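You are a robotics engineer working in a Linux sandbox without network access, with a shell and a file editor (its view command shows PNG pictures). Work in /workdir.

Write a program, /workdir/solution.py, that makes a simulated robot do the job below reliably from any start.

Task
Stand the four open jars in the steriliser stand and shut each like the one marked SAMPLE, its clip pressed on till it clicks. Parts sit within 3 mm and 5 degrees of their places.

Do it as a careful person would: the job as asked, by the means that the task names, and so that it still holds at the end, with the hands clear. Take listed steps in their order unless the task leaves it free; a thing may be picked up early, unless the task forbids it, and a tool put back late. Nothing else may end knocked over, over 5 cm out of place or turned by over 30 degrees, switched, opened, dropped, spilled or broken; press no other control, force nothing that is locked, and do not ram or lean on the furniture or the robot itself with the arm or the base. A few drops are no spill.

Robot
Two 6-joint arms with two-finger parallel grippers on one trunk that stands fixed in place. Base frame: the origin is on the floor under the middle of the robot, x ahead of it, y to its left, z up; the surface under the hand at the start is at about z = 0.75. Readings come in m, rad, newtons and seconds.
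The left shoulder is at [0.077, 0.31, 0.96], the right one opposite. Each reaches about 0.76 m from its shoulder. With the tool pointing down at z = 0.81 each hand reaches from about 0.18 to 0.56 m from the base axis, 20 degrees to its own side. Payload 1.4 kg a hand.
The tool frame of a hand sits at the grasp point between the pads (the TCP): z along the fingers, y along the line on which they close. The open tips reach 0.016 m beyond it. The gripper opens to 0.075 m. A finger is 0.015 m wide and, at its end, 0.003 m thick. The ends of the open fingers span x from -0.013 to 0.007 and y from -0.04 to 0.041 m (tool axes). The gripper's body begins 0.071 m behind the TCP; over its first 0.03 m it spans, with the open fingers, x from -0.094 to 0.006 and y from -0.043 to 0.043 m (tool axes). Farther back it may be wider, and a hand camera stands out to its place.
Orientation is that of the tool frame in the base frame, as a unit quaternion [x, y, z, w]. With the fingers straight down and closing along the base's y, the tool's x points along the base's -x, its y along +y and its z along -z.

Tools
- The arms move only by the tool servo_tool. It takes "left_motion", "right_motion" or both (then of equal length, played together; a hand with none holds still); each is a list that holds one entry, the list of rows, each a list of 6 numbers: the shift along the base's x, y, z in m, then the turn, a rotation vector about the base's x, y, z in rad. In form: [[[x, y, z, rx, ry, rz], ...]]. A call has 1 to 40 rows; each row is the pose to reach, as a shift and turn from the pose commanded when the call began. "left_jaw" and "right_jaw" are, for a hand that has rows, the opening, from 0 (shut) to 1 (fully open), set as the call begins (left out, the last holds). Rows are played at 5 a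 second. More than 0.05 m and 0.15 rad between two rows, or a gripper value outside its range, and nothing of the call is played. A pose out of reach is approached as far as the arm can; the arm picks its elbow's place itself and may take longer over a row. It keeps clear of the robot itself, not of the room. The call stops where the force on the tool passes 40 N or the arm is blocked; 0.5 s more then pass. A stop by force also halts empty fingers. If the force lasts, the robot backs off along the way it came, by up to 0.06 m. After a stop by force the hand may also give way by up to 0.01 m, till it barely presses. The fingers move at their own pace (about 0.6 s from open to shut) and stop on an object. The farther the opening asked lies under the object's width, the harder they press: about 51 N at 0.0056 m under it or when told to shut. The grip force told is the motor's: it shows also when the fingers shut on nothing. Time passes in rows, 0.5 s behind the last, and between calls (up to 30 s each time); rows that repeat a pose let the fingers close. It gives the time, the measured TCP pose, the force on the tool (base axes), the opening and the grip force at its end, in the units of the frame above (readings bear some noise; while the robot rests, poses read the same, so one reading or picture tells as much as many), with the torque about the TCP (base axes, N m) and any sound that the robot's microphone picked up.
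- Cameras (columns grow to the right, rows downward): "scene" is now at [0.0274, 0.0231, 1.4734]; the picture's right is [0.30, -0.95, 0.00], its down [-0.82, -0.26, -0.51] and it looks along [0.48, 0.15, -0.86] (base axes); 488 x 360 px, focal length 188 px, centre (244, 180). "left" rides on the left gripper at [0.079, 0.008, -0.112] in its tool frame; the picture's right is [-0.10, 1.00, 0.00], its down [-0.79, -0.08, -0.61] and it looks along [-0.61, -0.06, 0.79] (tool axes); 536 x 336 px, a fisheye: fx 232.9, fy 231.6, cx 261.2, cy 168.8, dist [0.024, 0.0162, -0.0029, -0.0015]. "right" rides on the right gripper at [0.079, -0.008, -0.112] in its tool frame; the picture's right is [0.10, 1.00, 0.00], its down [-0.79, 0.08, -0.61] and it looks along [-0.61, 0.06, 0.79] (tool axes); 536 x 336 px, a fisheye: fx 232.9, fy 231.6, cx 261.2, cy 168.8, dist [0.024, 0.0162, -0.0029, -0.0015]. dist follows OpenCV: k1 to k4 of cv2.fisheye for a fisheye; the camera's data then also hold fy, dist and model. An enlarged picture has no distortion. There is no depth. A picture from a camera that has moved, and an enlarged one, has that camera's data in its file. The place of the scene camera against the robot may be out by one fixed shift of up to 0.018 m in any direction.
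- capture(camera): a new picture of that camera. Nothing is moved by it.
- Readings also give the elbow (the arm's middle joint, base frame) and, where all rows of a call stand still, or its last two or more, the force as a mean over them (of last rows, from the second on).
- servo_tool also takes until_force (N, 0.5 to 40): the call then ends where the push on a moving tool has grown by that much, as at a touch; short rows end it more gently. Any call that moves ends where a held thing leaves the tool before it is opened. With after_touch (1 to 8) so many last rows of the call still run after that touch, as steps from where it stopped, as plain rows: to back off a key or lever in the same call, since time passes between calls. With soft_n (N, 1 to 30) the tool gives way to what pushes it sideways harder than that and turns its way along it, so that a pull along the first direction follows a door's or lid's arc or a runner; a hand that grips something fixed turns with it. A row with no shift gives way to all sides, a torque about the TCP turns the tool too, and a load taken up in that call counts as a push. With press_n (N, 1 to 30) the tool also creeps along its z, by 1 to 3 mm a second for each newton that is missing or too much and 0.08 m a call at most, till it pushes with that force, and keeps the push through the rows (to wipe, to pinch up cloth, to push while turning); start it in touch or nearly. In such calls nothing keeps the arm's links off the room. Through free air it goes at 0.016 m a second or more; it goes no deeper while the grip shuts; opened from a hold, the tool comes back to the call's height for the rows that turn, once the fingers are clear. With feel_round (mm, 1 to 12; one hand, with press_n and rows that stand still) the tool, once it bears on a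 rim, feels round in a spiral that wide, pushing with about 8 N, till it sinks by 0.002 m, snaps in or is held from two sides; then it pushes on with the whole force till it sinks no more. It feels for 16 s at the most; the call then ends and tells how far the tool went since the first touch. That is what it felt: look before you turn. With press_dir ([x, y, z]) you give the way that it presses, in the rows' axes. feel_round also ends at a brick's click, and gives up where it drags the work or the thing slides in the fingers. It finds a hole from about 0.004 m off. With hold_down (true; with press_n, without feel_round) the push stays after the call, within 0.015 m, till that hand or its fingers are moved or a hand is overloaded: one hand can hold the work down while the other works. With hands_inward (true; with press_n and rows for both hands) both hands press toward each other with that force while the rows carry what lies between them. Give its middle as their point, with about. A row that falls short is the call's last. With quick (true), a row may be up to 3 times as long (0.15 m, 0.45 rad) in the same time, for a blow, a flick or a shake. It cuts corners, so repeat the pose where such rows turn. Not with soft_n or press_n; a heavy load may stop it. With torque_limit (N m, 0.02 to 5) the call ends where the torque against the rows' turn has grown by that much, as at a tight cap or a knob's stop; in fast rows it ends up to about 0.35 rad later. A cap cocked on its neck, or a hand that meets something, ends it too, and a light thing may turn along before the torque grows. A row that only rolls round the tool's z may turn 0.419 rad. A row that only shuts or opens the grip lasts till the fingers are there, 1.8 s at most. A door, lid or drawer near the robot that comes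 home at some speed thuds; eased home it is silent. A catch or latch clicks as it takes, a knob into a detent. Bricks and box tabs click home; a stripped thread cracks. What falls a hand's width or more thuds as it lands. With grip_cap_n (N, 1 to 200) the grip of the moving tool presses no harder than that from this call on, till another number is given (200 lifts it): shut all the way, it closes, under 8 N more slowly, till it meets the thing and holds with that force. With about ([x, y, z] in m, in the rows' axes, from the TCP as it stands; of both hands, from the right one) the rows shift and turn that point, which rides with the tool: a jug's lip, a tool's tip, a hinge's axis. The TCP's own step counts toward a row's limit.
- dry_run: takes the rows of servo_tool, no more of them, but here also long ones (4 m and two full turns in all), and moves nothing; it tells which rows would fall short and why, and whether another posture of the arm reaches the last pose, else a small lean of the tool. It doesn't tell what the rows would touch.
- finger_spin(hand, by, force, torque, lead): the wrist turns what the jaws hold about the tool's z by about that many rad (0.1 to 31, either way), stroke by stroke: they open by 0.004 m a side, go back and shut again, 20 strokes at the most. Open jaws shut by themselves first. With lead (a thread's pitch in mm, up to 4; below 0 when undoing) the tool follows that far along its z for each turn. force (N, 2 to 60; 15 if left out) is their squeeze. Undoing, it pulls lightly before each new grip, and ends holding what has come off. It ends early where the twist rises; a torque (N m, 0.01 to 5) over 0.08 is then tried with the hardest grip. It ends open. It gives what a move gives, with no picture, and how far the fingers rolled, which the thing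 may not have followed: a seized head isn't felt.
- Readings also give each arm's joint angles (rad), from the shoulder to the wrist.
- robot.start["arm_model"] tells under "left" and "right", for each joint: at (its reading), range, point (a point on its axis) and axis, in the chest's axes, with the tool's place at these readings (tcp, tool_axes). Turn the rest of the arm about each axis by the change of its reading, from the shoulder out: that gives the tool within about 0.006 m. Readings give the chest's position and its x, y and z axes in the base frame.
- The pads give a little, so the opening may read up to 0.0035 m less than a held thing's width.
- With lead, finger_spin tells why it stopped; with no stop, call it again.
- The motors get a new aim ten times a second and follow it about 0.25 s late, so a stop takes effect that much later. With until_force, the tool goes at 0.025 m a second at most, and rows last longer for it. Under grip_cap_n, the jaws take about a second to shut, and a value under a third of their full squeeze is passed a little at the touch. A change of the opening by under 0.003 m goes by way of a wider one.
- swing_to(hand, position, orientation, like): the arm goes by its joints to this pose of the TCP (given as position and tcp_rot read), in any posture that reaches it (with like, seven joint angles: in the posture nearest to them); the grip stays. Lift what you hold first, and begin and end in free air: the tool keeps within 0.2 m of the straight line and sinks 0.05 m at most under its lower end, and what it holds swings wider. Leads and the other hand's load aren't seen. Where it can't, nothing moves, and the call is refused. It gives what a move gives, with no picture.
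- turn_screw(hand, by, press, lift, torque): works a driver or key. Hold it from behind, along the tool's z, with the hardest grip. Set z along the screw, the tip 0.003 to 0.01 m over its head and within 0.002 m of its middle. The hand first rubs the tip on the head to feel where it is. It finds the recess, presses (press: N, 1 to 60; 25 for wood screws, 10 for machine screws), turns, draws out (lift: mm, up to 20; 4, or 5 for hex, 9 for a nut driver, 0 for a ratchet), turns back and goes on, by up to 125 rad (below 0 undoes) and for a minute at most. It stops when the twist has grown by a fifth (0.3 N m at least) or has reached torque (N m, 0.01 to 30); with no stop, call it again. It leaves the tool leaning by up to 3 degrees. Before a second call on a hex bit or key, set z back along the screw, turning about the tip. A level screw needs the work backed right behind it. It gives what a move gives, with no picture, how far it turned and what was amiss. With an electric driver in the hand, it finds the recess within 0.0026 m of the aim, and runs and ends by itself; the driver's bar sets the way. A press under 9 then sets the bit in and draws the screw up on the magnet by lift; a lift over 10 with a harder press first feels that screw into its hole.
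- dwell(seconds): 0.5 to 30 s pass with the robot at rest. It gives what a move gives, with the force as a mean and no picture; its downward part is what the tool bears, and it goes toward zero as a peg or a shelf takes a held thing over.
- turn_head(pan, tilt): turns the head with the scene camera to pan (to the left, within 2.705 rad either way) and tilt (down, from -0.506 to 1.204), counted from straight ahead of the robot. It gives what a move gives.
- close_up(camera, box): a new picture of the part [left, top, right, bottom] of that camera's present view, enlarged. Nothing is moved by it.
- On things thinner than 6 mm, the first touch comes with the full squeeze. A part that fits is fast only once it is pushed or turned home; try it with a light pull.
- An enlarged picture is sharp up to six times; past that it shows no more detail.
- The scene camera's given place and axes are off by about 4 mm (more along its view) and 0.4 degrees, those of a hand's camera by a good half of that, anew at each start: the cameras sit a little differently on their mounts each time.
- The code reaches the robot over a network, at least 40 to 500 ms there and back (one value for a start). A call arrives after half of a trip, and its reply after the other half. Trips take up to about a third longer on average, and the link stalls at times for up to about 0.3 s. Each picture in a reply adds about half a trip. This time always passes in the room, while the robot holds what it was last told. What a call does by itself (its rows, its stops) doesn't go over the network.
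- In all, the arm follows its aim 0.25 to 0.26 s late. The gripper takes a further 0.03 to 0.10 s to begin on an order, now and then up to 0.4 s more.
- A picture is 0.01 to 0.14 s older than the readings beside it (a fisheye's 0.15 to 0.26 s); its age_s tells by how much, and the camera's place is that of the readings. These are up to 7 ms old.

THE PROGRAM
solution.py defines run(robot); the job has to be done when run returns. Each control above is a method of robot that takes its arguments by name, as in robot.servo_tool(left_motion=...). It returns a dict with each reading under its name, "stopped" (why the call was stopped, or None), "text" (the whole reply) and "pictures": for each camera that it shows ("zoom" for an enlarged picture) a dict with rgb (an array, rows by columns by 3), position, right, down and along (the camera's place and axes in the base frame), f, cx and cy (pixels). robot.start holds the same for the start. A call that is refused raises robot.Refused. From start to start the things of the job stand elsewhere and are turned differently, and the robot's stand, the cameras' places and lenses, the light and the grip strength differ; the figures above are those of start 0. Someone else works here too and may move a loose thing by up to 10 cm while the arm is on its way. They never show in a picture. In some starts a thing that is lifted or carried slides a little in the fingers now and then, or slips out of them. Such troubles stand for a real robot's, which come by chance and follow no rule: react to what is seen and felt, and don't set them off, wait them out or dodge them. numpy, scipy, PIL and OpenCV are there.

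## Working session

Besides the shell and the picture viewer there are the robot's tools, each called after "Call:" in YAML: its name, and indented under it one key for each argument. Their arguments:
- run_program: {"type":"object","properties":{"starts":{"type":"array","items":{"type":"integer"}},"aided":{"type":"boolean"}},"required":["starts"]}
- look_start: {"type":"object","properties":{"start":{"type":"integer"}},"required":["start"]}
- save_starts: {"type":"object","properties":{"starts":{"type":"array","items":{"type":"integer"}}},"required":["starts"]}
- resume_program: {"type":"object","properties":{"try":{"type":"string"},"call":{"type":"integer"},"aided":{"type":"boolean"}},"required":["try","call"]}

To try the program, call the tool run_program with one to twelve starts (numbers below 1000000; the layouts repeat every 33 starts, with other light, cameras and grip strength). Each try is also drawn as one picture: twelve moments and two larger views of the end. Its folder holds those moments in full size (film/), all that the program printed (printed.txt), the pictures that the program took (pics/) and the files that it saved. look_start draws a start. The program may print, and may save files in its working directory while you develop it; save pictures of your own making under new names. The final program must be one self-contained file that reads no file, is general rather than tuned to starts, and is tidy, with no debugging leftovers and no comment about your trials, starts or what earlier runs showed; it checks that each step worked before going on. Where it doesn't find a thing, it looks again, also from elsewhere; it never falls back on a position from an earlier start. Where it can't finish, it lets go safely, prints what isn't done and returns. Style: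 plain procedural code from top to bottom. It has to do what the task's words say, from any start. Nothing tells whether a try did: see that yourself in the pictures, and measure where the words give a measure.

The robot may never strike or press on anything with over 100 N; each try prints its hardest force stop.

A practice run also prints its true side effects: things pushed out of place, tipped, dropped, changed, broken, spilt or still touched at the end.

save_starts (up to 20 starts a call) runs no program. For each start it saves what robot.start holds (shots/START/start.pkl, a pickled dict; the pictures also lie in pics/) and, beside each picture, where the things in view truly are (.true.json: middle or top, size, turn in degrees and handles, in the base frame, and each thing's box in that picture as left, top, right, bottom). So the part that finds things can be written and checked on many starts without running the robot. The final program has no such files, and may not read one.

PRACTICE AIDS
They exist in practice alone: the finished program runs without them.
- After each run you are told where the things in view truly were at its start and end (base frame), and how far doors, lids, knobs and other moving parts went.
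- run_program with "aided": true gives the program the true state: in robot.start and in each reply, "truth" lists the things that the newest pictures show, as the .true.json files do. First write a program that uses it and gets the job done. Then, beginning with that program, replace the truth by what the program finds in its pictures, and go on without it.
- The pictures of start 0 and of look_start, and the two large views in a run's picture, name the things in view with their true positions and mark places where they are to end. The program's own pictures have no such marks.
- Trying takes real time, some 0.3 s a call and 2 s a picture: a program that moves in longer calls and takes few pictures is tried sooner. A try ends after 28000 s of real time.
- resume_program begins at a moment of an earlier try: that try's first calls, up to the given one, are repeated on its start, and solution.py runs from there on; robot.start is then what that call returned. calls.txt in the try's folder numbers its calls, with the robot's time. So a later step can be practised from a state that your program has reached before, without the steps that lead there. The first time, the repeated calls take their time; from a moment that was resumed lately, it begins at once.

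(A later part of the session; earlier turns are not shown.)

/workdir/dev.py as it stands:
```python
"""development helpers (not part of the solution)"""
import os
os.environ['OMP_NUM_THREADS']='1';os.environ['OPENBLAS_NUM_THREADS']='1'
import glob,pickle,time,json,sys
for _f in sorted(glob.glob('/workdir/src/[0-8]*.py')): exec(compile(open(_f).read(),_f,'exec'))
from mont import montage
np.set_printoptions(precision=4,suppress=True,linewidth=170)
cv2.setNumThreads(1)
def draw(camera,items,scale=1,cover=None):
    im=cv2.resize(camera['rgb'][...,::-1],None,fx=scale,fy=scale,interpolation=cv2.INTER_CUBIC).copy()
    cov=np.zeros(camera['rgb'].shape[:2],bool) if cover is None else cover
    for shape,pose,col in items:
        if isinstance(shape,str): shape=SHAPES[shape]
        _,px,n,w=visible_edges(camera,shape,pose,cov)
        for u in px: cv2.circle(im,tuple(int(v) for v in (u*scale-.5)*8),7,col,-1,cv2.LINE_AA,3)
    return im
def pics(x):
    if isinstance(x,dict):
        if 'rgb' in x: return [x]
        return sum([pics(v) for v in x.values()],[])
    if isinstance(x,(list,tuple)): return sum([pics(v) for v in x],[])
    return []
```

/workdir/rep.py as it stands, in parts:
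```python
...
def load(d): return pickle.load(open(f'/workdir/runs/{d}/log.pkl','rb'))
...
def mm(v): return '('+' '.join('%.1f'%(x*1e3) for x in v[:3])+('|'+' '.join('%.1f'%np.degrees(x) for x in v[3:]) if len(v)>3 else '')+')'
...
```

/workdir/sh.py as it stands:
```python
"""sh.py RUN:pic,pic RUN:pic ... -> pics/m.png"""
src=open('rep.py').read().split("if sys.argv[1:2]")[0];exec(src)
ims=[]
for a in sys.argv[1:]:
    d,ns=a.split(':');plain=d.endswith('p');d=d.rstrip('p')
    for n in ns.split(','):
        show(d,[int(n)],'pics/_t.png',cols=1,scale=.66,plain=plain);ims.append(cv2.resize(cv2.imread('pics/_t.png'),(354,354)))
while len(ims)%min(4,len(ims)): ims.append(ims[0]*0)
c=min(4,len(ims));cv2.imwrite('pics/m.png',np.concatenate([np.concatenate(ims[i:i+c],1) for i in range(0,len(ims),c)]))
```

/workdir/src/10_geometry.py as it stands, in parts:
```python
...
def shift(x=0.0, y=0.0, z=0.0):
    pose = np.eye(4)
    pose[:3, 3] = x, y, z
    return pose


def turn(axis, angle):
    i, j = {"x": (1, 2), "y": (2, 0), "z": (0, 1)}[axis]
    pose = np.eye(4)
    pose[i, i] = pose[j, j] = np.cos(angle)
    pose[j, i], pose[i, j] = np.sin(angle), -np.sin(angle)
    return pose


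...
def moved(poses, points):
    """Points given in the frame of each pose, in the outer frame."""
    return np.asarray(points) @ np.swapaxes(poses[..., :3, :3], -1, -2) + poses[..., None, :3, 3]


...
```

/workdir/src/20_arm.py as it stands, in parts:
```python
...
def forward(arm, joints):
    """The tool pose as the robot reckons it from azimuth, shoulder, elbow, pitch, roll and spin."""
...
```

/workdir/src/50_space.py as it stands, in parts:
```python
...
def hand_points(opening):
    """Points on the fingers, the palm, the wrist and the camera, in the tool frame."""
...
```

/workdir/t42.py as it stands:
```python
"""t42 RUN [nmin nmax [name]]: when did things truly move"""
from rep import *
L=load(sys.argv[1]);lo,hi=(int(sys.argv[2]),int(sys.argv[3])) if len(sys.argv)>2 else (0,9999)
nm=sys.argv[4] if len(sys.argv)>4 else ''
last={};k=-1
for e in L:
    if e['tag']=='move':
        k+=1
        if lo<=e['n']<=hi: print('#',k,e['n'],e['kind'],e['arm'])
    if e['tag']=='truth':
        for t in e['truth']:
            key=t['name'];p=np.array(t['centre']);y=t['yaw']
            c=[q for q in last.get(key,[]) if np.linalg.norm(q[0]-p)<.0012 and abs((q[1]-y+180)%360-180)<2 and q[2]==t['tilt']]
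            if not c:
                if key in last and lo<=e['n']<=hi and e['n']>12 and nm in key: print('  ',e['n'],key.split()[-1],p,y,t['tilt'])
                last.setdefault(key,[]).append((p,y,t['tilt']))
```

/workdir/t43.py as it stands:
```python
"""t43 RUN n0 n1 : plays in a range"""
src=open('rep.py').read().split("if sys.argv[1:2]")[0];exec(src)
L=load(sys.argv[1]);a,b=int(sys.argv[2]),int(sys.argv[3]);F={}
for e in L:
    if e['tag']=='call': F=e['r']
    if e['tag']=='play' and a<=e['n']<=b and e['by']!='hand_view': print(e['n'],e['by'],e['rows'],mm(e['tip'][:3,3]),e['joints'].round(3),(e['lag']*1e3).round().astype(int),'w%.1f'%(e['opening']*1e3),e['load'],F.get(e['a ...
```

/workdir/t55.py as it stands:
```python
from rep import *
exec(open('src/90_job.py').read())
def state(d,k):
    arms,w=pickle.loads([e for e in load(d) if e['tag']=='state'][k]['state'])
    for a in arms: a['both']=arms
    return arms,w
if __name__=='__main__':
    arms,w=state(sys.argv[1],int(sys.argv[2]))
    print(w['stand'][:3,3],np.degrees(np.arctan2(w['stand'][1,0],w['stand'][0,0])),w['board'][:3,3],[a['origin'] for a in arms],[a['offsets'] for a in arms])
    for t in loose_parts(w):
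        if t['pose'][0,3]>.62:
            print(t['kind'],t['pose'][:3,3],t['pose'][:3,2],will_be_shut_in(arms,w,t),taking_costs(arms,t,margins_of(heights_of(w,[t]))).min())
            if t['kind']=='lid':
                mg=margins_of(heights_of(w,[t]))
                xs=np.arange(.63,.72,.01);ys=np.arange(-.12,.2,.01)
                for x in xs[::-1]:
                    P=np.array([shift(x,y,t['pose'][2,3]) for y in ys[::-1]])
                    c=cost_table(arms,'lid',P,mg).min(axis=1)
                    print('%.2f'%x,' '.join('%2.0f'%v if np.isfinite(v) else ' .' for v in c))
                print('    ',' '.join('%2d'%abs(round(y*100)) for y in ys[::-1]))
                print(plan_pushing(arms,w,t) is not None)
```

```bash
cd /workdir && cat src/40_shapes.py | sed -n 60,170p
```

```text
# Each part has its origin in the middle of its underside. A ring's tab points along x, a clip spans along y.
SHAPES = {
    "jar": np.r_[turned_shape([(0, 4), (24.5, 4), (24.5, 56), (18.3, 62), (18.3, 66.5), (0, 66.5)]),
                 turned_shape([(0, 0), (25, 0), (27, 2), (27, 58.5), (29, 58.5), (29, 64.5), (21.5, 64.5),
                               (21.5, 72.5), (20, 74), (18.5, 74), (0, 66)])],
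    "ring": np.r_[turned_shape([(22.5, 0), (29, 0), (29, 3), (22.5, 3)]),
                  outline_shape([(29, -4.5, 3), (37, -4.5, 3), (37, 4.5, 3), (29, 4.5, 3)])],
    "lid": np.r_[turned_shape([(0, 0), (29, 0), (29, 13), (27, 15), (0, 15)]),
                 turned_shape([(0, 0), (23.7, 0), (22.5, 9), (0, 9)])],
    "clip": np.r_[bar_shape(mirrored([(30, 28.7), (29.9, 4.7), (33.7, 0), (34.8, 1), (31.5, 5.3), (31.7, 30)]), 16),
                  bar_shape(mirrored([(8.7, 30.2), (8.7, 41.3)]), 15.2)],
    "cup": turned_shape([(31, 0), (33.5, 0), (33.5, 22), (31, 22)]),
}
# The parts of a shut jar in their order, with the height of each over the jar's underside.
SEATS = {"jar": 0.0, "ring": 0.0645, "lid": 0.0675, "clip": 0.0537}
SHAPES["sample"] = np.concatenate([raised(SHAPES[kind], seat) for kind, seat in SEATS.items()])


def visible_edges(camera, shape, pose, cover):
    """The edge points of a shape that the picture should show: places, pixels, normals and weights."""
    sight = moved(np.linalg.inv(pose), [camera["pose"][:3, 3]]) - shape[:, :3]
    facing = ((shape[:, 6:9] * sight).sum(1) > 0).astype(int) + ((shape[:, 9:12] * sight).sum(1) > 0)
    weights = shape[np.arange(len(shape)), 12 + facing]
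    points = moved(pose, shape[:, :3])
    pixels = project(camera, points)
    along = project(camera, moved(pose, shape[:, :3] + shape[:, 3:6] * 1e-4)) - pixels
    shown = (weights > 0) & (pixels > 2).all(1) & (pixels < np.array(cover.shape[::-1]) - 2).all(1)
    shown[shown] = ~cover[tuple(pixels[shown, ::-1].astype(int).T)]
    return points[shown], pixels[shown], unit(along[shown, ::-1] * [1, -1]), weights[shown]


def edges_across(camera, pixels, normals, reach):
    """The strength and exact offset of the picture's edges on a line across each edge point."""
    if "log" not in camera:
        camera["log"] = cv2.GaussianBlur(np.log(camera["rgb"].astype(np.float32) + 25), (0, 0), 0.7)
    offsets = np.arange(-reach - 2, reach + 3)
    lines = pixels[:, None] + normals[:, None] * offsets[:, None]
    aside = normals[:, None, ::-1] * [1, -1]
    colours = np.mean([sample(camera["log"], lines + aside * k) for k in (-2.4, -1.2, 0, 1.2, 2.4)], axis=0)
    slope = np.linalg.norm(colours[:, 2:] - colours[:, :-2], axis=-1)
    before, here, after = slope[:, :-2], slope[:, 1:-1], slope[:, 2:]
    peak = (here > before) & (here >= after)
    exact = offsets[2:-2] + peak * 0.5 * (after - before) / np.maximum(2 * here - before - after, 1e-6)
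    return peak * here**2 / (here**2 + 0.08**2), exact


def edge_support(camera, shape, pose, cover, slack=1.2):
    """The share of a shape's edges that the picture confirms at this pose."""
    _, pixels, normals, weights = visible_edges(camera, shape, pose, cover)
    if len(pixels) < 12:
        return 0.0
    strength, exact = edges_across(camera, pixels, normals, int(3 * slack))
    return np.average((strength * np.exp(-0.5 * (exact / slack)**2)).max(1), weights=weights)


def align(camera, shape, guess, frame, spread, cover, centre, scatter, count):
    """Pull the edges of a shape onto those of the picture from many starting points round a centre.
    Poses count in units of the spread, from the guess, in the frame's axes. Gives the best few."""
    def pose_at(values):
        return frame @ as_pose(values * spread) @ np.linalg.inv(frame) @ guess

    points, pixels, normals, weights = visible_edges(camera, shape, pose_at(centre), cover)
    if len(pixels) < 12:
        return []
    nudges = pose_at(centre + np.eye(6) * 1e-3) @ np.linalg.inv(pose_at(centre))
    slopes = ((project(camera, moved(nudges, points)) - pixels) * normals).sum(-1).T * 1e3
    reach = int(np.clip(2.5 * scatter * np.linalg.norm(slopes, axis=1).max(), 6, 60))
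    strength, exact = edges_across(camera, pixels, normals, reach)
    strongest = np.argsort(-strength, axis=1)[:, :max(4, reach // 2)]
    strength, exact = (np.take_along_axis(table, strongest, 1) for table in (strength, exact))
    gaps = exact[:, None, :] - np.arange(-reach, reach + 1)[:, None]
    squares = (slopes[:, :, None] * slopes[:, None, :]).reshape(-1, 36)
    steps = np.random.default_rng(0).normal(0, scatter, (count, 6))
    steps[0], rows = 0, np.arange(len(pixels))
    for slack in (5, 3, 2, 1.2) if count > 1 else (2, 1.2):
        pull = strength[:, None, :] * np.exp(-0.5 * (gaps / slack)**2)
        match, nearest = pull.max(2), np.take_along_axis(exact, pull.argmax(2), 1)
        for _ in range(4):
            columns = np.clip(np.rint(steps @ slopes.T) + reach, 0, 2 * reach).astype(int)
            trust = match[rows, columns] * weights * 0.15 / slack**2
            steps = np.linalg.solve((trust @ squares).reshape(-1, 6, 6) + np.eye(6),
                                    ((trust * nearest[rows, columns]) @ slopes - centre)[..., None])[..., 0]
    merit = match[rows, columns] @ weights / weights.sum() - 0.005 * ((centre + steps)**2).sum(1)
    best = []
    for step in steps[np.argsort(-merit)]:
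        if len(best) < 4 and all(np.abs(slopes @ (step - other)).mean() > 1.5 for other in best):
            best.append(step)
    return [(centre + step, pose_at(centre + step)) for step in best]


def fit_shape(camera, shape, guess, frame, spread, cover=None):
    """The pose near the guess at which a shape's edges match the picture best, and how well they do.
    The spread tells how far the guess may be off, as a shift and a turn in the frame's axes."""
    cover = np.zeros(camera["rgb"].shape[:2], bool) if cover is None else cover
    problem = (camera, shape, guess, frame, np.array(spread), cover)
    results = [(-1.0, guess, 0.0)]
    for values, pose in align(*problem, np.zeros(6), 1.0, 120):
        for scatter, count in ((0.25, 20), (0.0, 1)):
            values, pose = (align(*problem, values, scatter, count) or [(values, pose)])[0]
        support = edge_support(camera, shape, pose, cover)
        results.append((support - 0.005 * values @ values, pose, support))
    return max(results, key=lambda result: result[0])[1:]
```

```bash
cd /workdir && python3 - <<'E'
from rep import *
import glob
for d in sorted(glob.glob('runs/03[0-3]_*')+glob.glob('runs/02[5-9]_*')):
    d=d[5:]
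    try: L=load(d)
    except Exception: continue
    k=0
    for e in L:
        if e['tag']=='anchor' and e['by']=='play':
            k+=1
            if k<3: print(d,e['n'],e['joints'].round(2))
E
grep -n "^9[2-6]\b" runs/033_start135/calls.txt | cut -c1-300; python3 t43.py 033_start135 90 112; python3 t43.py 033_start150 200 222
```

```text
026_start89 859 [ 1.16  0.93  1.26  0.05 -0.26 -0.31]
026_start98 94 [-0.02 -0.34  2.41  0.89  0.03 -0.03]
033_start135 95 [-0.06 -0.33  2.41  0.87 -0.02  0.02]
033_start148 257 [ 0.53 -0.68  2.45  1.35 -0.49  0.88]
033_start148 271 [ 0.49 -0.69  2.46  1.34 -0.49  0.94]
033_start150 204 [-0.36 -0.34  2.38  0.95 -0.03  0.02]
92:92 190.6 s servo_tool
93:93 191.4 s swing_to
94:94 193.2 s servo_tool
95:95 194.0 s swing_to
96:96 196.2 s servo_tool
92 travel 15 (248.9 284.8 917.2) [-0.047 -0.354  2.351  0.958 -0.038  0.028] [-11 -13  16 -25  22  14] w75.0 0.0 [4.2, 1.5, 3.5]
95 arrive 16 (251.8 285.3 899.8) [-0.057 -0.333  2.408  0.871 -0.024  0.024] [-1  0  0  0  1  0] w75.0 0.0 [-1.0, 0.0, 0.3]
96 travel 8 (251.3 285.1 914.9) [-0.057 -0.352  2.359  0.938 -0.025  0.024] [ -1 -17 -22  23  -2  -1] w75.0 0.0 [0.7, 0.3, -5.4]
97 travel 16 (177.9 480.7 998.4) [ 1.035 -0.053  1.805  1.399 -0.023  0.002] [  6  18 -24  23 -18 -11] w75.0 0.0 [-2.0, -6.4, -5.7]
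99 arrive 15 (179.7 480.7 999.9) [ 1.034 -0.047  1.794  1.407 -0.034 -0.005] [  6  12  18 -25 -23  15] w75.0 0.0 [1.1, -0.4, 4.0]
106 travel 15 (350.3 279.9 920.1) [-0.047  0.066  1.982  0.926 -0.032  0.031] [ -8  -2  13 -25  22  14] w75.0 0.0 [3.3, 1.6, 2.3]
108 arrive 16 (347.8 283.0 868.5) [-0.049  0.141  2.117  0.735 -0.007  0.042] [ 10  14  17 -26 -25  11] w75.0 0.0 [0.1, -1.2, 4.4]
111 creep 9 (350.0 284.0 840.0) [-0.03   0.251  2.117  0.677 -0.025  0.072] [  7  22   1 -19 -22  12] w75.0 0.0 [-1.9, -1.1, 3.5]
112 creep 6 (346.3 284.0 828.7) [-0.028  0.295  2.117  0.67  -0.028  0.073] [  2  14   2 -23 -10   3] w75.0 0.0 [-2.5, -0.1, 3.1]
201 travel 18 (217.9 236.8 916.9) [-0.354 -0.351  2.344  1.    -0.031  0.019] [ -9 -10  12 -15  19  15] w74.9 0.0 [5.6, 0.3, 2.7]
204 arrive 16 (218.9 235.6 906.8) [-0.358 -0.339  2.378  0.952 -0.033  0.017] [-1  0 -1  1  2  0] w74.9 0.0 [0.0, 0.8, -0.5]
205 travel 8 (218.1 235.7 915.0) [-0.358 -0.347  2.349  0.991 -0.034  0.017] [ -1 -19 -20  22  -2   4] w74.9 0.0 [2.0, -0.5, -4.4]
206 travel 18 (180.6 479.6 998.6) [ 1.025 -0.04   1.786  1.363 -0.026 -0.035] [ 11  13 -18  21  -7 -17] w74.9 0.0 [-1.4, -6.1, -4.8]
208 arrive 15 (180.0 479.2 999.6) [ 1.026 -0.043  1.785  1.366 -0.028 -0.045] [ 10  16  13 -23 -24  15] w74.9 0.0 [0.3, -1.3, 4.4]
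215 travel 14 (218.7 235.6 917.2) [-0.248 -0.376  2.361  1.004 -0.032  0.442] [ -7 -16  15 -12  19  15] w74.9 0.0 [4.7, 0.5, 2.6]
217 arrive 16 (223.3 238.3 867.2) [-0.246 -0.307  2.523  0.76  -0.011  0.44 ] [  7  13  13 -23 -22  17] w74.9 0.0 [-1.0, -1.1, 5.0]
220 creep 9 (221.5 237.4 836.9) [-0.223 -0.121  2.531  0.678 -0.032  0.478] [  8  13  -9 -20 -20  19] w74.9 0.0 [-4.8, -0.4, 1.9]
221 creep 6 (223.8 238.0 829.8) [-0.218 -0.079  2.531  0.647 -0.031  0.476] [  3  11  -2 -21 -13  10] w74.9 0.0 [-4.1, -1.2, 1.4]
222 set_jaws 5 (224.1 237.9 829.8) [-0.216 -0.08   2.531  0.646 -0.033  0.476] [  2  11  -2 -19 -11  10] w56.8 0.0 [-1.4, -1.5, 4.2]
```

```bash
cd /workdir && cat > t63.py <<'E'
from t55 import *
import glob
rows=[]
for d in sorted(glob.glob('runs/033_*')+glob.glob('runs/026_*')):
    d=d[5:]
    L=load(d);arms,w=pickle.loads([e for e in L if e['tag']=='state'][0]['state']);A={a['name']:a for a in arms}
    bad={e['n'] for e in L if e['tag']=='anchor' and e['by']=='play'}
    H=hand_points(.075)
    for e in L:
        if e['tag']=='play':
            a=A[e['arm']];P=moved(forward(a,e['joints']),H)
            sh=(shift(*a['base'])@turn('z',e['joints'][0])@shift(x=.02))[:3,3]
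            D=np.linalg.norm(P-sh,axis=1);D2=np.linalg.norm(P-a['base'],axis=1)
            rows.append((D.min(),D2.min(),d,e['n'],e['by'],e['n'] in bad,e['joints'].round(2),(e['lag']*1e3).round(),H[D.argmin()],mm(P[D.argmin()]-sh)))
rows.sort(key=lambda r:r[0])
for r in rows[:22]: print('%.3f %.3f'%r[:2],*r[2:])
E
python3 t63.py | cut -c1-220
```

```text
0.044 0.062 033_start148 578 arrive False [ 0.46 -0.51  2.44  1.36 -0.44  0.99] [-27.  -7. 101. -55. -70. 120.] [-0.045   0.0675 -0.056 ] (38.4 5.6 20.8)
0.044 0.062 033_start148 579 hand_view False [ 0.46 -0.51  2.44  1.36 -0.44  0.99] [-27.  -7. 101. -53. -70. 120.] [-0.045   0.0675 -0.056 ] (38.6 5.7 20.7)
0.045 0.062 033_start148 411 arrive True [ 0.51 -0.68  2.46  1.35 -0.49  0.92] [-1. -2. -4.  3.  0.  0.] [-0.045   0.0675 -0.056 ] (38.8 3.8 21.4)
0.045 0.063 033_start148 257 arrive True [ 0.53 -0.68  2.46  1.35 -0.49  0.88] [ 2. -0. -4.  5. -0. -0.] [-0.045   0.0675 -0.056 ] (38.8 7.9 20.9)
0.045 0.063 033_start148 467 arrive True [ 0.49 -0.68  2.47  1.33 -0.49  0.93] [ 2. -1. -1.  1. -0.  2.] [-0.045   0.0675 -0.056 ] (40.6 3.4 18.8)
0.045 0.063 033_start148 271 arrive True [ 0.49 -0.69  2.46  1.33 -0.49  0.94] [ 2.  2. -1.  3. -0.  0.] [-0.045   0.0675 -0.056 ] (40.1 2.7 20.5)
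0.045 0.063 033_start148 355 arrive True [ 0.52 -0.68  2.46  1.34 -0.48  0.89] [ 2.  2.  0.  4. -0.  2.] [-0.045   0.0675 -0.056 ] (39.7 7.9 20.3)
0.045 0.063 033_start148 565 arrive True [ 0.52 -0.67  2.46  1.35 -0.49  0.91] [-2. -2. -4. -1.  1. -1.] [-0.045   0.0675 -0.056 ] (39.4 5.4 21.8)
0.045 0.063 033_start148 327 arrive True [ 0.52 -0.68  2.46  1.34 -0.48  0.89] [-2.  2. -1.  4.  0. -2.] [-0.045   0.0675 -0.056 ] (39.8 7.8 20.4)
0.045 0.063 033_start148 551 arrive True [ 0.52 -0.67  2.46  1.34 -0.49  0.9 ] [ 0.  2. -0.  2.  1. -0.] [-0.045   0.0675 -0.056 ] (40.0 6.9 20.3)
0.045 0.061 033_start135 95 arrive True [-0.06 -0.33  2.41  0.87 -0.02  0.02] [-1.  0.  0.  0.  1.  0.] [ 0.11   0.    -0.118] (29.6 -6.5 33.9)
0.045 0.063 033_start148 285 arrive True [ 0.52 -0.68  2.46  1.34 -0.49  0.9 ] [-3.  2. -0.  3. -1. -2.] [-0.045   0.0675 -0.056 ] (40.0 6.1 20.7)
0.045 0.063 033_start148 299 arrive True [ 0.54 -0.66  2.46  1.35 -0.49  0.88] [-4.  2. -1.  3.  1. -0.] [-0.045   0.0675 -0.056 ] (39.9 8.1 20.3)
0.046 0.063 033_start148 537 arrive True [ 0.52 -0.68  2.45  1.35 -0.49  0.9 ] [ 0. -3.  0.  2.  0.  0.] [-0.045   0.0675 -0.056 ] (39.3 5.5 22.4)
0.046 0.063 033_start148 369 arrive True [ 0.51 -0.67  2.46  1.33 -0.49  0.9 ] [-0. -0. -0.  1.  1. -2.] [-0.045   0.0675 -0.056 ] (40.8 6.5 19.3)
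0.046 0.064 033_start148 453 arrive True [ 0.52 -0.67  2.46  1.34 -0.49  0.89] [-2.  2. -0.  5.  0. -4.] [-0.045   0.0675 -0.056 ] (40.6 7.5 19.6)
0.046 0.064 033_start148 425 arrive True [ 0.54 -0.66  2.46  1.35 -0.49  0.86] [-1. -2.  1.  2.  1.  0.] [-0.045   0.0675 -0.056 ] (40.0 9.7 19.9)
0.046 0.063 033_start148 439 arrive True [ 0.51 -0.68  2.46  1.34 -0.49  0.91] [-1.  0. -0.  3. -1. -2.] [-0.045   0.0675 -0.056 ] (40.6 6.1 20.2)
0.046 0.063 033_start148 481 arrive True [ 0.52 -0.68  2.46  1.34 -0.49  0.9 ] [-2.  5. -2.  4. -1. -4.] [-0.045   0.0675 -0.056 ] (40.2 6.8 20.9)
0.046 0.064 033_start148 509 arrive True [ 0.52 -0.68  2.46  1.33 -0.49  0.89] [-4.  1. -1.  3.  1. -0.] [-0.045   0.0675 -0.056 ] (40.8 7.4 19.6)
0.046 0.065 033_start148 341 arrive True [ 0.52 -0.67  2.47  1.32 -0.49  0.9 ] [-4.  2. -1.  5.  2. -2.] [-0.045   0.0675 -0.056 ] (42.0 8.0 17.7)
0.046 0.064 033_start148 313 arrive True [ 0.52 -0.67  2.46  1.33 -0.49  0.9 ] [-2.  4. -0.  2. -0. -3.] [-0.045   0.0675 -0.056 ] (41.0 7.6 20.2)
```

```bash
cd /workdir && cat > t63.py <<'E'
from t55 import *
import glob
rows=[]
for d in sorted(glob.glob('runs/033_*')+glob.glob('runs/026_*')+glob.glob('runs/02[0-5]_*')):
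    d=d[5:]
    if '148' in d: continue
    try: L=load(d);arms,w=pickle.loads([e for e in L if e['tag']=='state'][0]['state']);A={a['name']:a for a in arms}
    except Exception: continue
    bad={e['n'] for e in L if e['tag']=='anchor' and e['by']=='play'}
    H=hand_points(.075)
    for e in L:
        if e['tag']=='play' and e['by']!='hand_view' and 'joints' in e:
            a=A[e['arm']];P=moved(forward(a,e['joints']),H)
            D=np.linalg.norm((P-a['base'])[:,:2],axis=1);D2=np.linalg.norm(P-a['base'],axis=1)
            rows.append((D.min(),D2.min(),d,e['n'],e['by'],e['n'] in bad,e['joints'].round(2),int(np.abs(e['lag']*1e3).max()),mm(P[D.argmin()]-a['base'])))
rows.sort(key=lambda r:r[0])
for r in rows[:30]: print('%.3f %.3f'%r[:2],*r[2:])
E
python3 t63.py | cut -c1-220
```

```text
Traceback (most recent call last):
  File "/workdir/t63.py", line 9, in <module>
    bad={e['n'] for e in L if e['tag']=='anchor' and e['by']=='play'}
                                                     ~^^^^^^
KeyError: 'by'
```

```bash
cd /workdir && python3 rep.py 033_start141 5 13 | cut -c1-230 | head -90; python3 t42.py 033_start141 300 700 ring | cut -c1-150
```

```text
#5 n295 t659 jar left 46° [693. 304. 750.]->[456. 164. 765.] SEAT cost 4.6 cpu 0
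  fit300 refit jar 0.50 (1.5 2.4 -1.3|0.7 -1.6 0.5)
  creep (1.1 2.2 -38.9) (0.7 -0.6 -7.5) (0.8 0.6 1.6) rot [ 0.3 -1.9  0.8]
  took True 57.0
  holes 310 (0.8 0.0 3.0|-0.1 -0.3 0.3)
  fit310 held_part jar 0.58 (2.7 -0.2 -2.2|-0.4 -2.8 0.0)
  holes 316 (0.3 0.2 -0.0|-0.0 -0.3 0.2)
  fit316 held_part jar 0.58 (0.2 0.0 -0.0|0.0 -0.0 0.1)
  creep (1.6 -0.1 -16.1) (0.3 -0.2 -1.5) rot [0.4 1.4 0.1]
  creep (0.3 -0.2 -23.0) (0.5 -0.3 -9.7) (0.6 -0.3 0.4) rot [ 0.3 -0.1 -0.2]
  creep (0.6 -0.3 -3.6) (-0.1 0.0 -1.6) (-0.7 0.2 -1.4) rot [ 0.3  0.  -0.2]
   lower True
  holes 327 (-0.2 0.1 0.5|0.1 -0.3 0.1)
  fit327 stack_foot None 0.58 (-0.8 0.1 0.3|0.0 0.0 0.0)
  fit327 refit jar 0.56 (0.8 -0.0 -0.0|0.0 -0.6 -0.4)
  put True (455.9 164.4 765.3) (0.0 0.1 0.3)

#6 n337 t747 ring left 25° [594. 483. 776.]->[551.  68. 830.] SEAT cost 1.6 cpu 0
  fit342 refit ring 0.85 (-2.2 1.7 -0.1|-0.3 1.2 0.2)
  creep (-0.9 3.3 -27.9) (-1.0 -0.5 -10.2) (-0.1 1.3 -0.6) rot [0.1 1.2 0.1]
  creep (-0.1 1.3 -5.1) (-1.0 0.0 -2.6) (-1.8 -0.3 -1.9) rot [-0.   1.6 -0. ]
  creep (0.3 -0.5 4.4) rot [ 0.   0.9 -0.1]
  fit354 refit ring 0.86 (1.9 -11.3 -0.6|-0.0 -0.0 -2.3)
  fit360 refit ring 0.86 (0.1 -0.2 0.2|0.0 0.0 0.0)
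  creep (-0.7 -0.2 -30.7) (-2.2 -0.3 -13.0) (-0.8 -0.3 1.3) rot [-0.1  0.3 -0.4]
  creep (-0.8 -0.3 -3.2) (-0.5 -0.5 -2.2) (-0.4 -0.3 -1.9) rot [ 0.   0.1 -0.3]
  creep (-0.4 0.0 -1.8) (-0.1 -0.1 -1.2) (-0.0 -0.2 -1.0) rot [ 0.1  0.  -0.3]
  took False 28.1

#7 n380 t835 ring left 25° [520. 483. 776.]->[551.  68. 830.] SEAT cost 1.6 cpu 0
  fit385 refit ring 0.85 (-1.7 1.5 -0.5|-0.6 1.0 -0.3)
  creep (-1.5 2.9 -32.5) (-1.6 -0.5 -11.0) (0.3 -0.1 -0.4) rot [-0.4  1.1  0. ]
  creep (0.3 -0.1 -4.9) (-0.6 -0.4 -2.7) (-1.3 -0.8 -2.1) rot [-0.5  1.4 -0. ]
  creep (-0.8 -1.8 -1.0) (-0.8 -0.6 -0.4) rot [-0.1  1.3  0.1]
  took False 28.1

#8 n404 t882 ring left 25° [371. 482. 776.]->[551.  68. 830.] SEAT cost 1.6 cpu 0
  fit409 refit ring 0.84 (-2.5 3.8 -0.0|-1.2 1.5 1.0)
  creep (-0.4 4.6 -29.6) (0.7 0.3 -9.3) (1.1 -0.1 0.1) rot [-0.8  1.9 -0.3]
  creep (1.1 -0.1 -4.4) (-1.5 -0.9 -2.4) (-1.2 -1.3 -1.6) rot [-1.   2.3 -0.3]
  creep (0.0 -1.5 0.4) rot [-0.9  1.9 -0.7]
  took False 28.1

#9 n427 t928 ring left 25° [445. 494. 776.]->[551.  68. 830.] SEAT cost 1.8 cpu 0
  fit432 refit ring 0.85 (-2.5 1.8 -0.7|0.4 0.6 -0.0)
  creep (-2.4 2.5 -32.0) (1.1 -0.1 -9.0) (-0.0 0.1 -1.1) rot [-0.2  0.4  0.2]
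  creep (-0.0 0.1 -5.6) (-1.4 -0.8 -2.5) (-1.4 -0.6 -2.3) rot [-0.2  0.6  0.2]
  creep (-0.5 -2.5 -2.8) (-0.6 -2.5 -2.8) (-0.6 -2.3 -2.6) rot [-0.3  0.5  0.1]
  took True 4.5
  holes 447 (0.1 -0.8 1.6|-0.2 -0.3 -0.0)
  fit447 held_part ring 0.87 (2.4 -2.6 0.4|1.8 -0.4 -4.5)
  fit447 stack_foot None 0.54 (0.8 0.8 0.2|0.0 0.0 0.0)
  holes 453 (0.2 0.0 -0.6|-0.1 -0.2 0.0)
  fit453 held_part ring 0.84 (0.1 -0.1 -0.2|-0.2 0.1 -0.2)
  fit453 stack_foot None 0.53 (0.1 -0.0 0.2|0.0 0.0 0.0)
  creep (2.2 -0.5 -20.3) (-0.5 0.2 -11.4) (-1.3 0.3 -0.6) (-0.6 0.6 -1.0) (-0.3 0.5 -1.0) rot [ 1.   0.7 -1.1]
   lower True
  holes 461 (1.1 -0.6 1.0|-0.3 -0.4 -0.0)
  fit461 stack_foot None 0.56 (0.1 -0.3 0.3|0.0 0.0 0.0)
  fit461 refit ring 0.86 (0.4 -0.3 -0.4|-0.3 -0.4 -1.6)
  put True (552.0 67.9 829.3) (-0.1 -0.7 -0.2)

#10 n470 t1017 ring left 25° [594. 473. 776.]->[552. 165. 830.] SEAT cost 4.8 cpu 0
  fit475 refit ring 0.40 (-1.4 1.3 0.5|11.2 -0.2 -0.8)
  took False 27.4
  fit490 refit ring 0.31 (4.0 5.2 0.1|-1.9 5.5 -1.8)

#11 n494 t1074 ring left 20° [517. 468. 777.]->[552. 165. 830.] SEAT cost 1.8 cpu 0
  fit499 refit ring 0.82 (3.7 1.7 -4.3|0.1 -0.1 -0.1)
  fit505 refit ring 0.83 (0.1 -0.2 -0.3|-0.1 0.0 -0.4)
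  creep (0.5 1.5 -31.4) (0.9 0.6 -8.8) (-0.5 0.1 -0.3) rot [-0.1  0.2  0.3]
  creep (-0.5 0.1 -4.8) (-0.5 -0.0 -1.1) rot [-0.1  0.1  0.1]
  creep (-0.3 -0.0 -1.4) (-0.4 -0.2 -1.1) (0.1 -0.2 -0.6) rot [ 0.   0.2 -0.3]
  took False 28.1

#12 n524 t1130 ring left 20° [368. 486. 776.]->[552. 165. 830.] SEAT cost 4.2 cpu 0
  fit529 refit ring 0.80 (-5.7 -4.5 -2.7|12.3 -7.8 -2.0)
  fit535 refit ring 0.81 (-0.3 0.1 -0.1|0.1 -0.2 0.4)
  creep (-0.3 0.9 -30.8) (0.1 0.8 -8.8) (0.4 -0.9 -0.7) rot [-0.   0.2 -0.2]
  creep (0.4 -0.9 -5.2) (-0.5 -0.9 -2.2) (-0.3 -1.1 -2.0) rot [ 0.2  0.3 -0.3]
  creep (0.4 -0.4 -0.6) rot [ 0.5  0.1 -0.2]
  took True 4.5
  holes 548 (-0.2 -0.0 0.2|-0.1 -0.2 -0.0)
  fit548 held_part ring 0.90 (2.2 -1.5 -0.1|2.0 -2.5 -2.4)
  fit548 stack_foot None 0.49 (0.5 0.4 0.2|0.0 0.0 0.0)
  holes 554 (-0.1 -0.1 -0.1|-0.1 -0.1 0.0)
  fit554 held_part ring 0.90 (0.3 -0.1 -0.4|-0.1 -0.1 -0.1)
  fit554 stack_foot None 0.51 (0.0 0.1 0.2|0.0 0.0 0.0)
  creep (-1.1 0.6 -23.9) (1.8 -1.1 -6.0) (-1.8 1.1 -4.8) (-1.1 0.6 0.4) (-0.9 0.2 0.6) (-0.8 0.4 0.6) rot [ 1.1  0.7 -1.6]
# 6 337 ring left
   354 ring [0.603 0.464 0.777] 133.0 0
   375 ring [0.603 0.457 0.777] 140.0 28
# 7 380 ring left
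   399 ring [0.378 0.478 0.777] 91.0 0
   399 ring [0.452 0.48  0.777] 106.0 0
   399 ring [0.529 0.458 0.775] 134.0 24
   399 ring [0.603 0.46  0.775] 139.0 24
# 8 404 ring left
   422 ring [0.371 0.475 0.775] 115.0 15
   422 ring [0.452 0.487 0.777] 104.0 0
   422 ring [0.529 0.46  0.774] 133.0 22
   422 ring [0.602 0.461 0.775] 137.0 23
# 9 427 ring left
   447 ring [0.373 0.473 0.775] 115.0 15
   447 ring [0.558 0.059 0.862] 5.0 4
   447 ring [0.531 0.459 0.774] 131.0 22
   447 ring [0.605 0.459 0.775] 136.0 23
   453 ring [0.555 0.063 0.864] 10.0 2
   461 ring [0.558 0.062 0.831] 13.0 0
# 10 470 ring left
# 11 494 ring left
   519 ring [0.532 0.468 0.777] 119.0 0
# 12 524 ring left
   548 ring [0.559 0.157 0.863] -31.0 6
   548 ring [0.536 0.469 0.777] 119.0 0
   548 ring [0.607 0.459 0.774] 133.0 23
   554 ring [0.559 0.158 0.868] -29.0 3
   563 ring [0.558 0.159 0.831] -27.0 0
# 13 572 ring left
# 14 587 lid left
# 15 622 lid left
# 16 655 clip left
   672 clip [0.555 0.063 0.889] -121.0 4
   685 clip [0.558 0.064 0.84 ] -119.0 0
# 17 695 clip left
```

```bash
cd /workdir && cat t45.py | head -40; echo ----; cat t54.py | head -40; python3 t43.py 033_start141 342 376 | cut -c1-170;  python3 t43.py 033_start141 385 400 | cut -c1-170; python3 t43.py 033_start141 409 423 | cut -c1-170
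```

```text
"""ring takes"""
src=open('rep.py').read().split("if sys.argv[1:2]")[0];exec(src)
for pre in sys.argv[1:]:
  for d in sorted(glob.glob('/workdir/runs/%s*'%pre)):
    L=load(os.path.basename(d));mv=None;out=[]
    for e in L:
        t=e['tag']
        if t=='move': mv=e;st=0;ws=[]
        if not mv or mv['kind']!='ring': continue
        if t=='crept' and st==0: miss=e['miss']
        if t=='play' and e['by'] in('set_jaws','rise') and st<2 and (st or e['by']=='set_jaws'): st+=1;ws.append(e['opening']*1e3)
        if t=='took' and ws: out.append('%d z%.1f w%s%s'%(round(lean(mv['hold'])),miss[2]*1e3,'/'.join('%.1f'%w for w in ws),'' if e['ok'] else ' NO'))
    print(os.path.basename(d)[-7:],' | '.join(out))
----
"""ring takes: tip relative to the target in tool-ish axes (forward, outward, up) at the last creep, after shutting"""
src=open('rep.py').read().split("if sys.argv[1:2]")[0];exec(src)
R=[]
for pre in sys.argv[1:]:
  for d in sorted(glob.glob('/workdir/runs/%s*'%pre)):
    L=load(os.path.basename(d));mv=None
    for e in L:
        t=e['tag']
        if t=='move': mv=e;st=0;ring=None
        if not mv or mv['kind']!='ring': continue
        if t=='fit' and st==0 and e['kind']=='ring': ring=e['pose']
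        if t=='creep' and st==0: tg=shift(z=.002)@e['target']
        if t=='play' and st==0 and e['by']=='creep': pre_=e
        if t=='play' and st==0 and e['by']=='set_jaws':
            st=1;sh=e;out=tg[:3,1]*np.sign((tg[:3,3]-ring[:3,3]+tg[:3,2]*.015)@tg[:3,1]);f=lambda p:(np.array([(p[:3,3]-tg[:3,3])@out,p[2,3]-tg[2,3]])*1e3).round(1)
            R.append([d[-6:],round(lean(mv['hold'])),round(np.degrees(np.arctan2(out[0],abs(out[1])))),int(np.sign(out[1])),f(pre_['tip']),f(e['tip']),round(pre_['lag'][1]*1e3),round(e['opening']*1e3,1),round(np.degrees(np.arcsin(e['tip'][2,1]*np.sign(out@e['tip'][:3,1]))),1),None])
        if t=='fit' and st==1 and e['by']=='held_part': st=2;R[-1][-1]=mm(step_between(e['guess'],e['pose']))
R.sort(key=lambda r:r[7])
for r in R[:22]+R[-12:]: print(*r)
343 creep 9 (599.1 454.7 805.6) [ 0.253  1.07   0.931  0.678  0.029 -0.021] [ 10  29  -3 -14 -25  13] w28.3 0.0 [-8.0, -3.5, 2.6]
344 creep 6 (598.2 452.9 796.0) [ 0.253  1.088  0.93   0.672  0.019 -0.019] [  5  29  -1 -15 -19   3] w28.3 0.0 [-7.3, -2.6, 1.9]
345 creep 6 (599.1 454.2 793.5) [ 0.255  1.093  0.931  0.662  0.019 -0.019] [ 10  31  -3 -16 -11   5] w28.3 0.0 [-3.9, -2.2, 3.0]
346 creep 6 (599.9 454.5 792.8) [ 0.255  1.095  0.931  0.657  0.019 -0.019] [  5  33  -2  -3 -11   5] w28.3 0.0 [-7.5, -1.3, 3.1]
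347 set_jaws 5 (597.8 454.6 786.0) [ 0.256  1.109  0.929  0.658  0.021 -0.019] [  4  19   0  -3 -13   5] w8.5 0.0 [-12.3, -3.5, 1.1]
348 rise 8 (595.6 454.1 821.9) [ 0.255  1.036  0.929  0.717  0.022 -0.021] [  2 -44  -2   9  -4  -1] w8.5 0.0 [1.9, -0.6, -4.1]
349 travel 8 (593.8 453.4 829.0) [ 0.255  1.027  0.917  0.745  0.022 -0.021] [  2 -43 -25  19  -3  -1] w8.5 0.0 [-0.8, -0.9, -5.6]
350 travel 9 (592.1 452.0 826.3) [ 0.256  1.024  0.93   0.745 -0.058 -0.29 ] [  5 -44  18  13 -22 -19] w27.6 0.0 [13.4, 3.1, -1.6]
352 arrive 15 (591.0 453.3 828.1) [ 0.259  1.015  0.94   0.742 -0.06  -0.293] [  9  27  19 -22 -20  13] w27.6 0.0 [-0.1, -0.7, 2.9]
355 travel 8 (589.4 452.7 832.3) [ 0.259  1.013  0.928  0.764 -0.06  -0.293] [  2 -36 -12   9  -3  -1] w27.6 0.0 [-3.4, -1.3, -3.6]
356 travel 8 (596.0 440.4 834.6) [ 0.223  1.022  0.904  0.766  0.04  -0.061] [ -7  34 -30   6  23  15] w27.6 0.0 [-17.2, -2.8, 0.3]
358 arrive 15 (599.5 442.5 826.4) [ 0.224  1.044  0.897  0.745  0.045 -0.063] [  8  24  22 -23 -18  17] w27.6 0.0 [1.7, -1.8, 3.4]
361 creep 9 (601.0 442.7 808.3) [ 0.233  1.079  0.899  0.715  0.019 -0.035] [  9  33   3 -16 -22  10] w27.6 0.0 [-2.7, -1.2, 2.8]
362 creep 6 (599.6 442.7 794.0) [ 0.234  1.105  0.903  0.699  0.019 -0.033] [  4  30  -1  -6 -10   4] w27.6 0.0 [-6.5, -2.0, 1.5]
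363 creep 6 (599.3 442.9 793.1) [ 0.235  1.107  0.902  0.699  0.019 -0.033] [  3  28   3 -10 -10   6] w27.6 0.0 [-7.2, -2.3, 2.0]
364 creep 6 (599.2 442.7 792.8) [ 0.235  1.108  0.902  0.699  0.017 -0.035] [  4  31   3  -9 -20   8] w27.6 0.0 [-1.3, -0.9, 2.1]
365 set_jaws 5 (599.3 442.4 792.1) [ 0.234  1.109  0.902  0.698  0.016 -0.035] [  4  29   3  -9 -19   8] w9.2 0.0 [-1.2, -1.1, 2.0]
366 creep 6 (599.0 442.5 791.5) [ 0.235  1.11   0.902  0.698  0.016 -0.035] [  4  27   3 -10  -9   6] w9.2 0.0 [-8.3, -1.8, 2.5]
367 creep 6 (598.9 442.6 791.3) [ 0.235  1.11   0.902  0.698  0.016 -0.035] [  4  28   3 -10  -9   6] w9.2 0.0 [-7.2, -2.1, 2.3]
368 set_jaws 5 (598.6 442.5 790.3) [ 0.235  1.112  0.902  0.698  0.016 -0.033] [  3  27   3 -10  -9   4] w0.0 0.0 [-8.3, -2.4, 2.6]
369 set_jaws 5 (598.5 442.6 790.0) [ 0.235  1.113  0.902  0.698  0.016 -0.035] [  3  26   3 -10  -9   6] w28.1 0.0 [-8.5, -3.1, 1.8]
370 rise 8 (599.5 442.8 834.4) [ 0.235  1.024  0.906  0.746  0.017 -0.035] [  1 -38  -1  23  -3  -2] w28.1 0.0 [10.7, 2.6, -2.6]
371 travel 8 (596.6 441.7 834.8) [ 0.234  1.023  0.899  0.768  0.017 -0.035] [  1 -42 -19  15  -2   0] w28.1 0.0 [-0.2, -0.4, -5.6]
372 travel 19 (177.0 479.9 1001.1) [ 0.93  -0.059  1.801  1.403  0.022  0.03 ] [ 10 -15  13  18 -20   9] w28.1 0.0 [5.2, 3.7, 2.7]
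374 arrive 15 (180.3 480.7 1000.5) [ 0.931 -0.049  1.794  1.4    0.007  0.03 ] [  8  13  19 -19 -21  14] w28.1 0.0 [0.8, -1.6, 3.9]
386 creep 9 (525.8 454.3 806.5) [ 0.293  0.761  1.51   0.405  0.009 -0.058] [  9  30   0 -12 -20  13] w28.1 0.0 [-2.5, -1.3, 2.9]
387 creep 6 (524.0 453.9 795.8) [ 0.293  0.784  1.51   0.398  0.009 -0.058] [  4  29   3 -12 -10   5] w28.1 0.0 [-2.1, -1.1, 2.1]
388 creep 6 (524.9 454.2 793.6) [ 0.293  0.79   1.51   0.389  0.009 -0.058] [  4  30   2 -19 -10   5] w28.1 0.0 [-1.3, -0.7, 3.0]
389 creep 6 (525.6 454.6 793.0) [ 0.293  0.792  1.51   0.384  0.009 -0.058] [  4  32   2  -3 -10   5] w28.1 0.0 [-3.1, -1.3, 3.0]
390 set_jaws 5 (525.1 455.6 791.4) [ 0.294  0.795  1.51   0.382  0.013 -0.059] [  3  29   2  -1 -14   6] w10.0 0.0 [-2.8, -0.8, 2.8]
391 creep 6 (525.1 454.4 790.8) [ 0.295  0.796  1.511  0.382  0.003 -0.059] [  3  27   2  -8 -19   5] w10.0 0.0 [-2.0, -1.9, 2.9]
392 set_jaws 5 (524.7 453.9 789.0) [ 0.295  0.8    1.51   0.382  0.002 -0.059] [  4  23   2  -8 -18   5] w0.0 0.0 [-4.6, -2.2, 2.2]
393 set_jaws 5 (525.1 453.4 789.5) [ 0.293  0.799  1.51   0.382  0.003 -0.059] [  5  24   2  -8 -19   5] w28.1 0.0 [-0.3, 0.0, 0.3]
394 rise 8 (523.6 453.0 830.1) [ 0.293  0.705  1.509  0.452  0.003 -0.059] [  1 -40   3  12  -2  -2] w28.1 0.0 [5.5, 1.6, -4.0]
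395 travel 8 (520.6 452.5 837.7) [ 0.294  0.687  1.501  0.485  0.004 -0.059] [  0 -39 -21  17  -2  -1] w28.1 0.0 [-0.5, -1.2, -4.8]
396 travel 17 (179.7 479.3 1001.7) [ 0.929 -0.051  1.792  1.408  0.009  0.033] [ 11 -20  21  14  -4   7] w28.1 0.0 [4.6, 4.0, 3.3]
398 arrive 15 (180.7 480.8 999.8) [ 0.931 -0.047  1.796  1.398  0.006  0.03 ] [  9  14  17 -16 -20  13] w28.1 0.0 [1.3, -0.4, 3.5]
410 creep 9 (374.9 455.8 804.8) [ 0.427  0.319  2.251  0.102 -0.032 -0.157] [ 11  22   0 -19 -25  12] w28.1 0.0 [-1.3, -1.2, 4.3]
411 creep 6 (374.5 456.2 795.4) [ 0.431  0.351  2.251  0.08  -0.04  -0.157] [  9  20   2 -21 -24   4] w28.1 0.0 [-0.8, -2.2, 3.4]
412 creep 6 (377.1 457.0 793.4) [ 0.431  0.361  2.251  0.061 -0.04  -0.157] [  4  24   1 -13 -21   4] w28.1 0.0 [-0.3, -0.5, 3.1]
413 creep 6 (376.9 457.4 792.7) [ 0.432  0.363  2.251  0.061 -0.039 -0.157] [ 2 27  3 -7 -9 15] w28.1 0.0 [-4.4, -3.4, 6.1]
414 set_jaws 5 (375.6 457.7 790.1) [ 0.432  0.371  2.25   0.059 -0.035 -0.152] [  1  20   3  -6 -13  10] w10.0 0.0 [-2.1, -0.5, 3.2]
415 set_jaws 5 (375.5 457.5 789.8) [ 0.433  0.372  2.25   0.059 -0.035 -0.148] [  1  19   3  -5 -13   6] w0.0 0.0 [-1.4, -1.0, 2.5]
416 set_jaws 5 (375.7 457.2 789.8) [ 0.432  0.372  2.25   0.06  -0.037 -0.148] [  1  19   3  -6 -11   6] w28.1 0.0 [-0.7, -0.9, 3.1]
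417 rise 8 (375.0 457.2 830.4) [ 0.432  0.232  2.25   0.155 -0.035 -0.148] [  0 -30   2  17  -2  -1] w28.1 0.0 [3.6, 1.1, -3.0]
418 travel 8 (372.0 455.7 838.9) [ 0.432  0.202  2.242  0.198 -0.034 -0.148] [  1 -28 -23  19  -1  -1] w28.1 0.0 [-0.9, 0.0, -5.4]
419 travel 14 (179.0 476.7 999.7) [ 0.937 -0.054  1.804  1.406 -0.009  0.028] [  2 -17 -22  17  22  14] w28.1 0.0 [1.1, -1.6, -5.0]
421 arrive 15 (179.9 480.5 999.5) [ 0.928 -0.047  1.797  1.399  0.012  0.031] [ 10  13  15 -16 -24  12] w28.1 0.0 [1.0, -0.3, 2.7]
```

```bash
cd /workdir && python3 sh.py 033_start141:342,354,360,385,409,432,475,499
```

```text
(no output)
```

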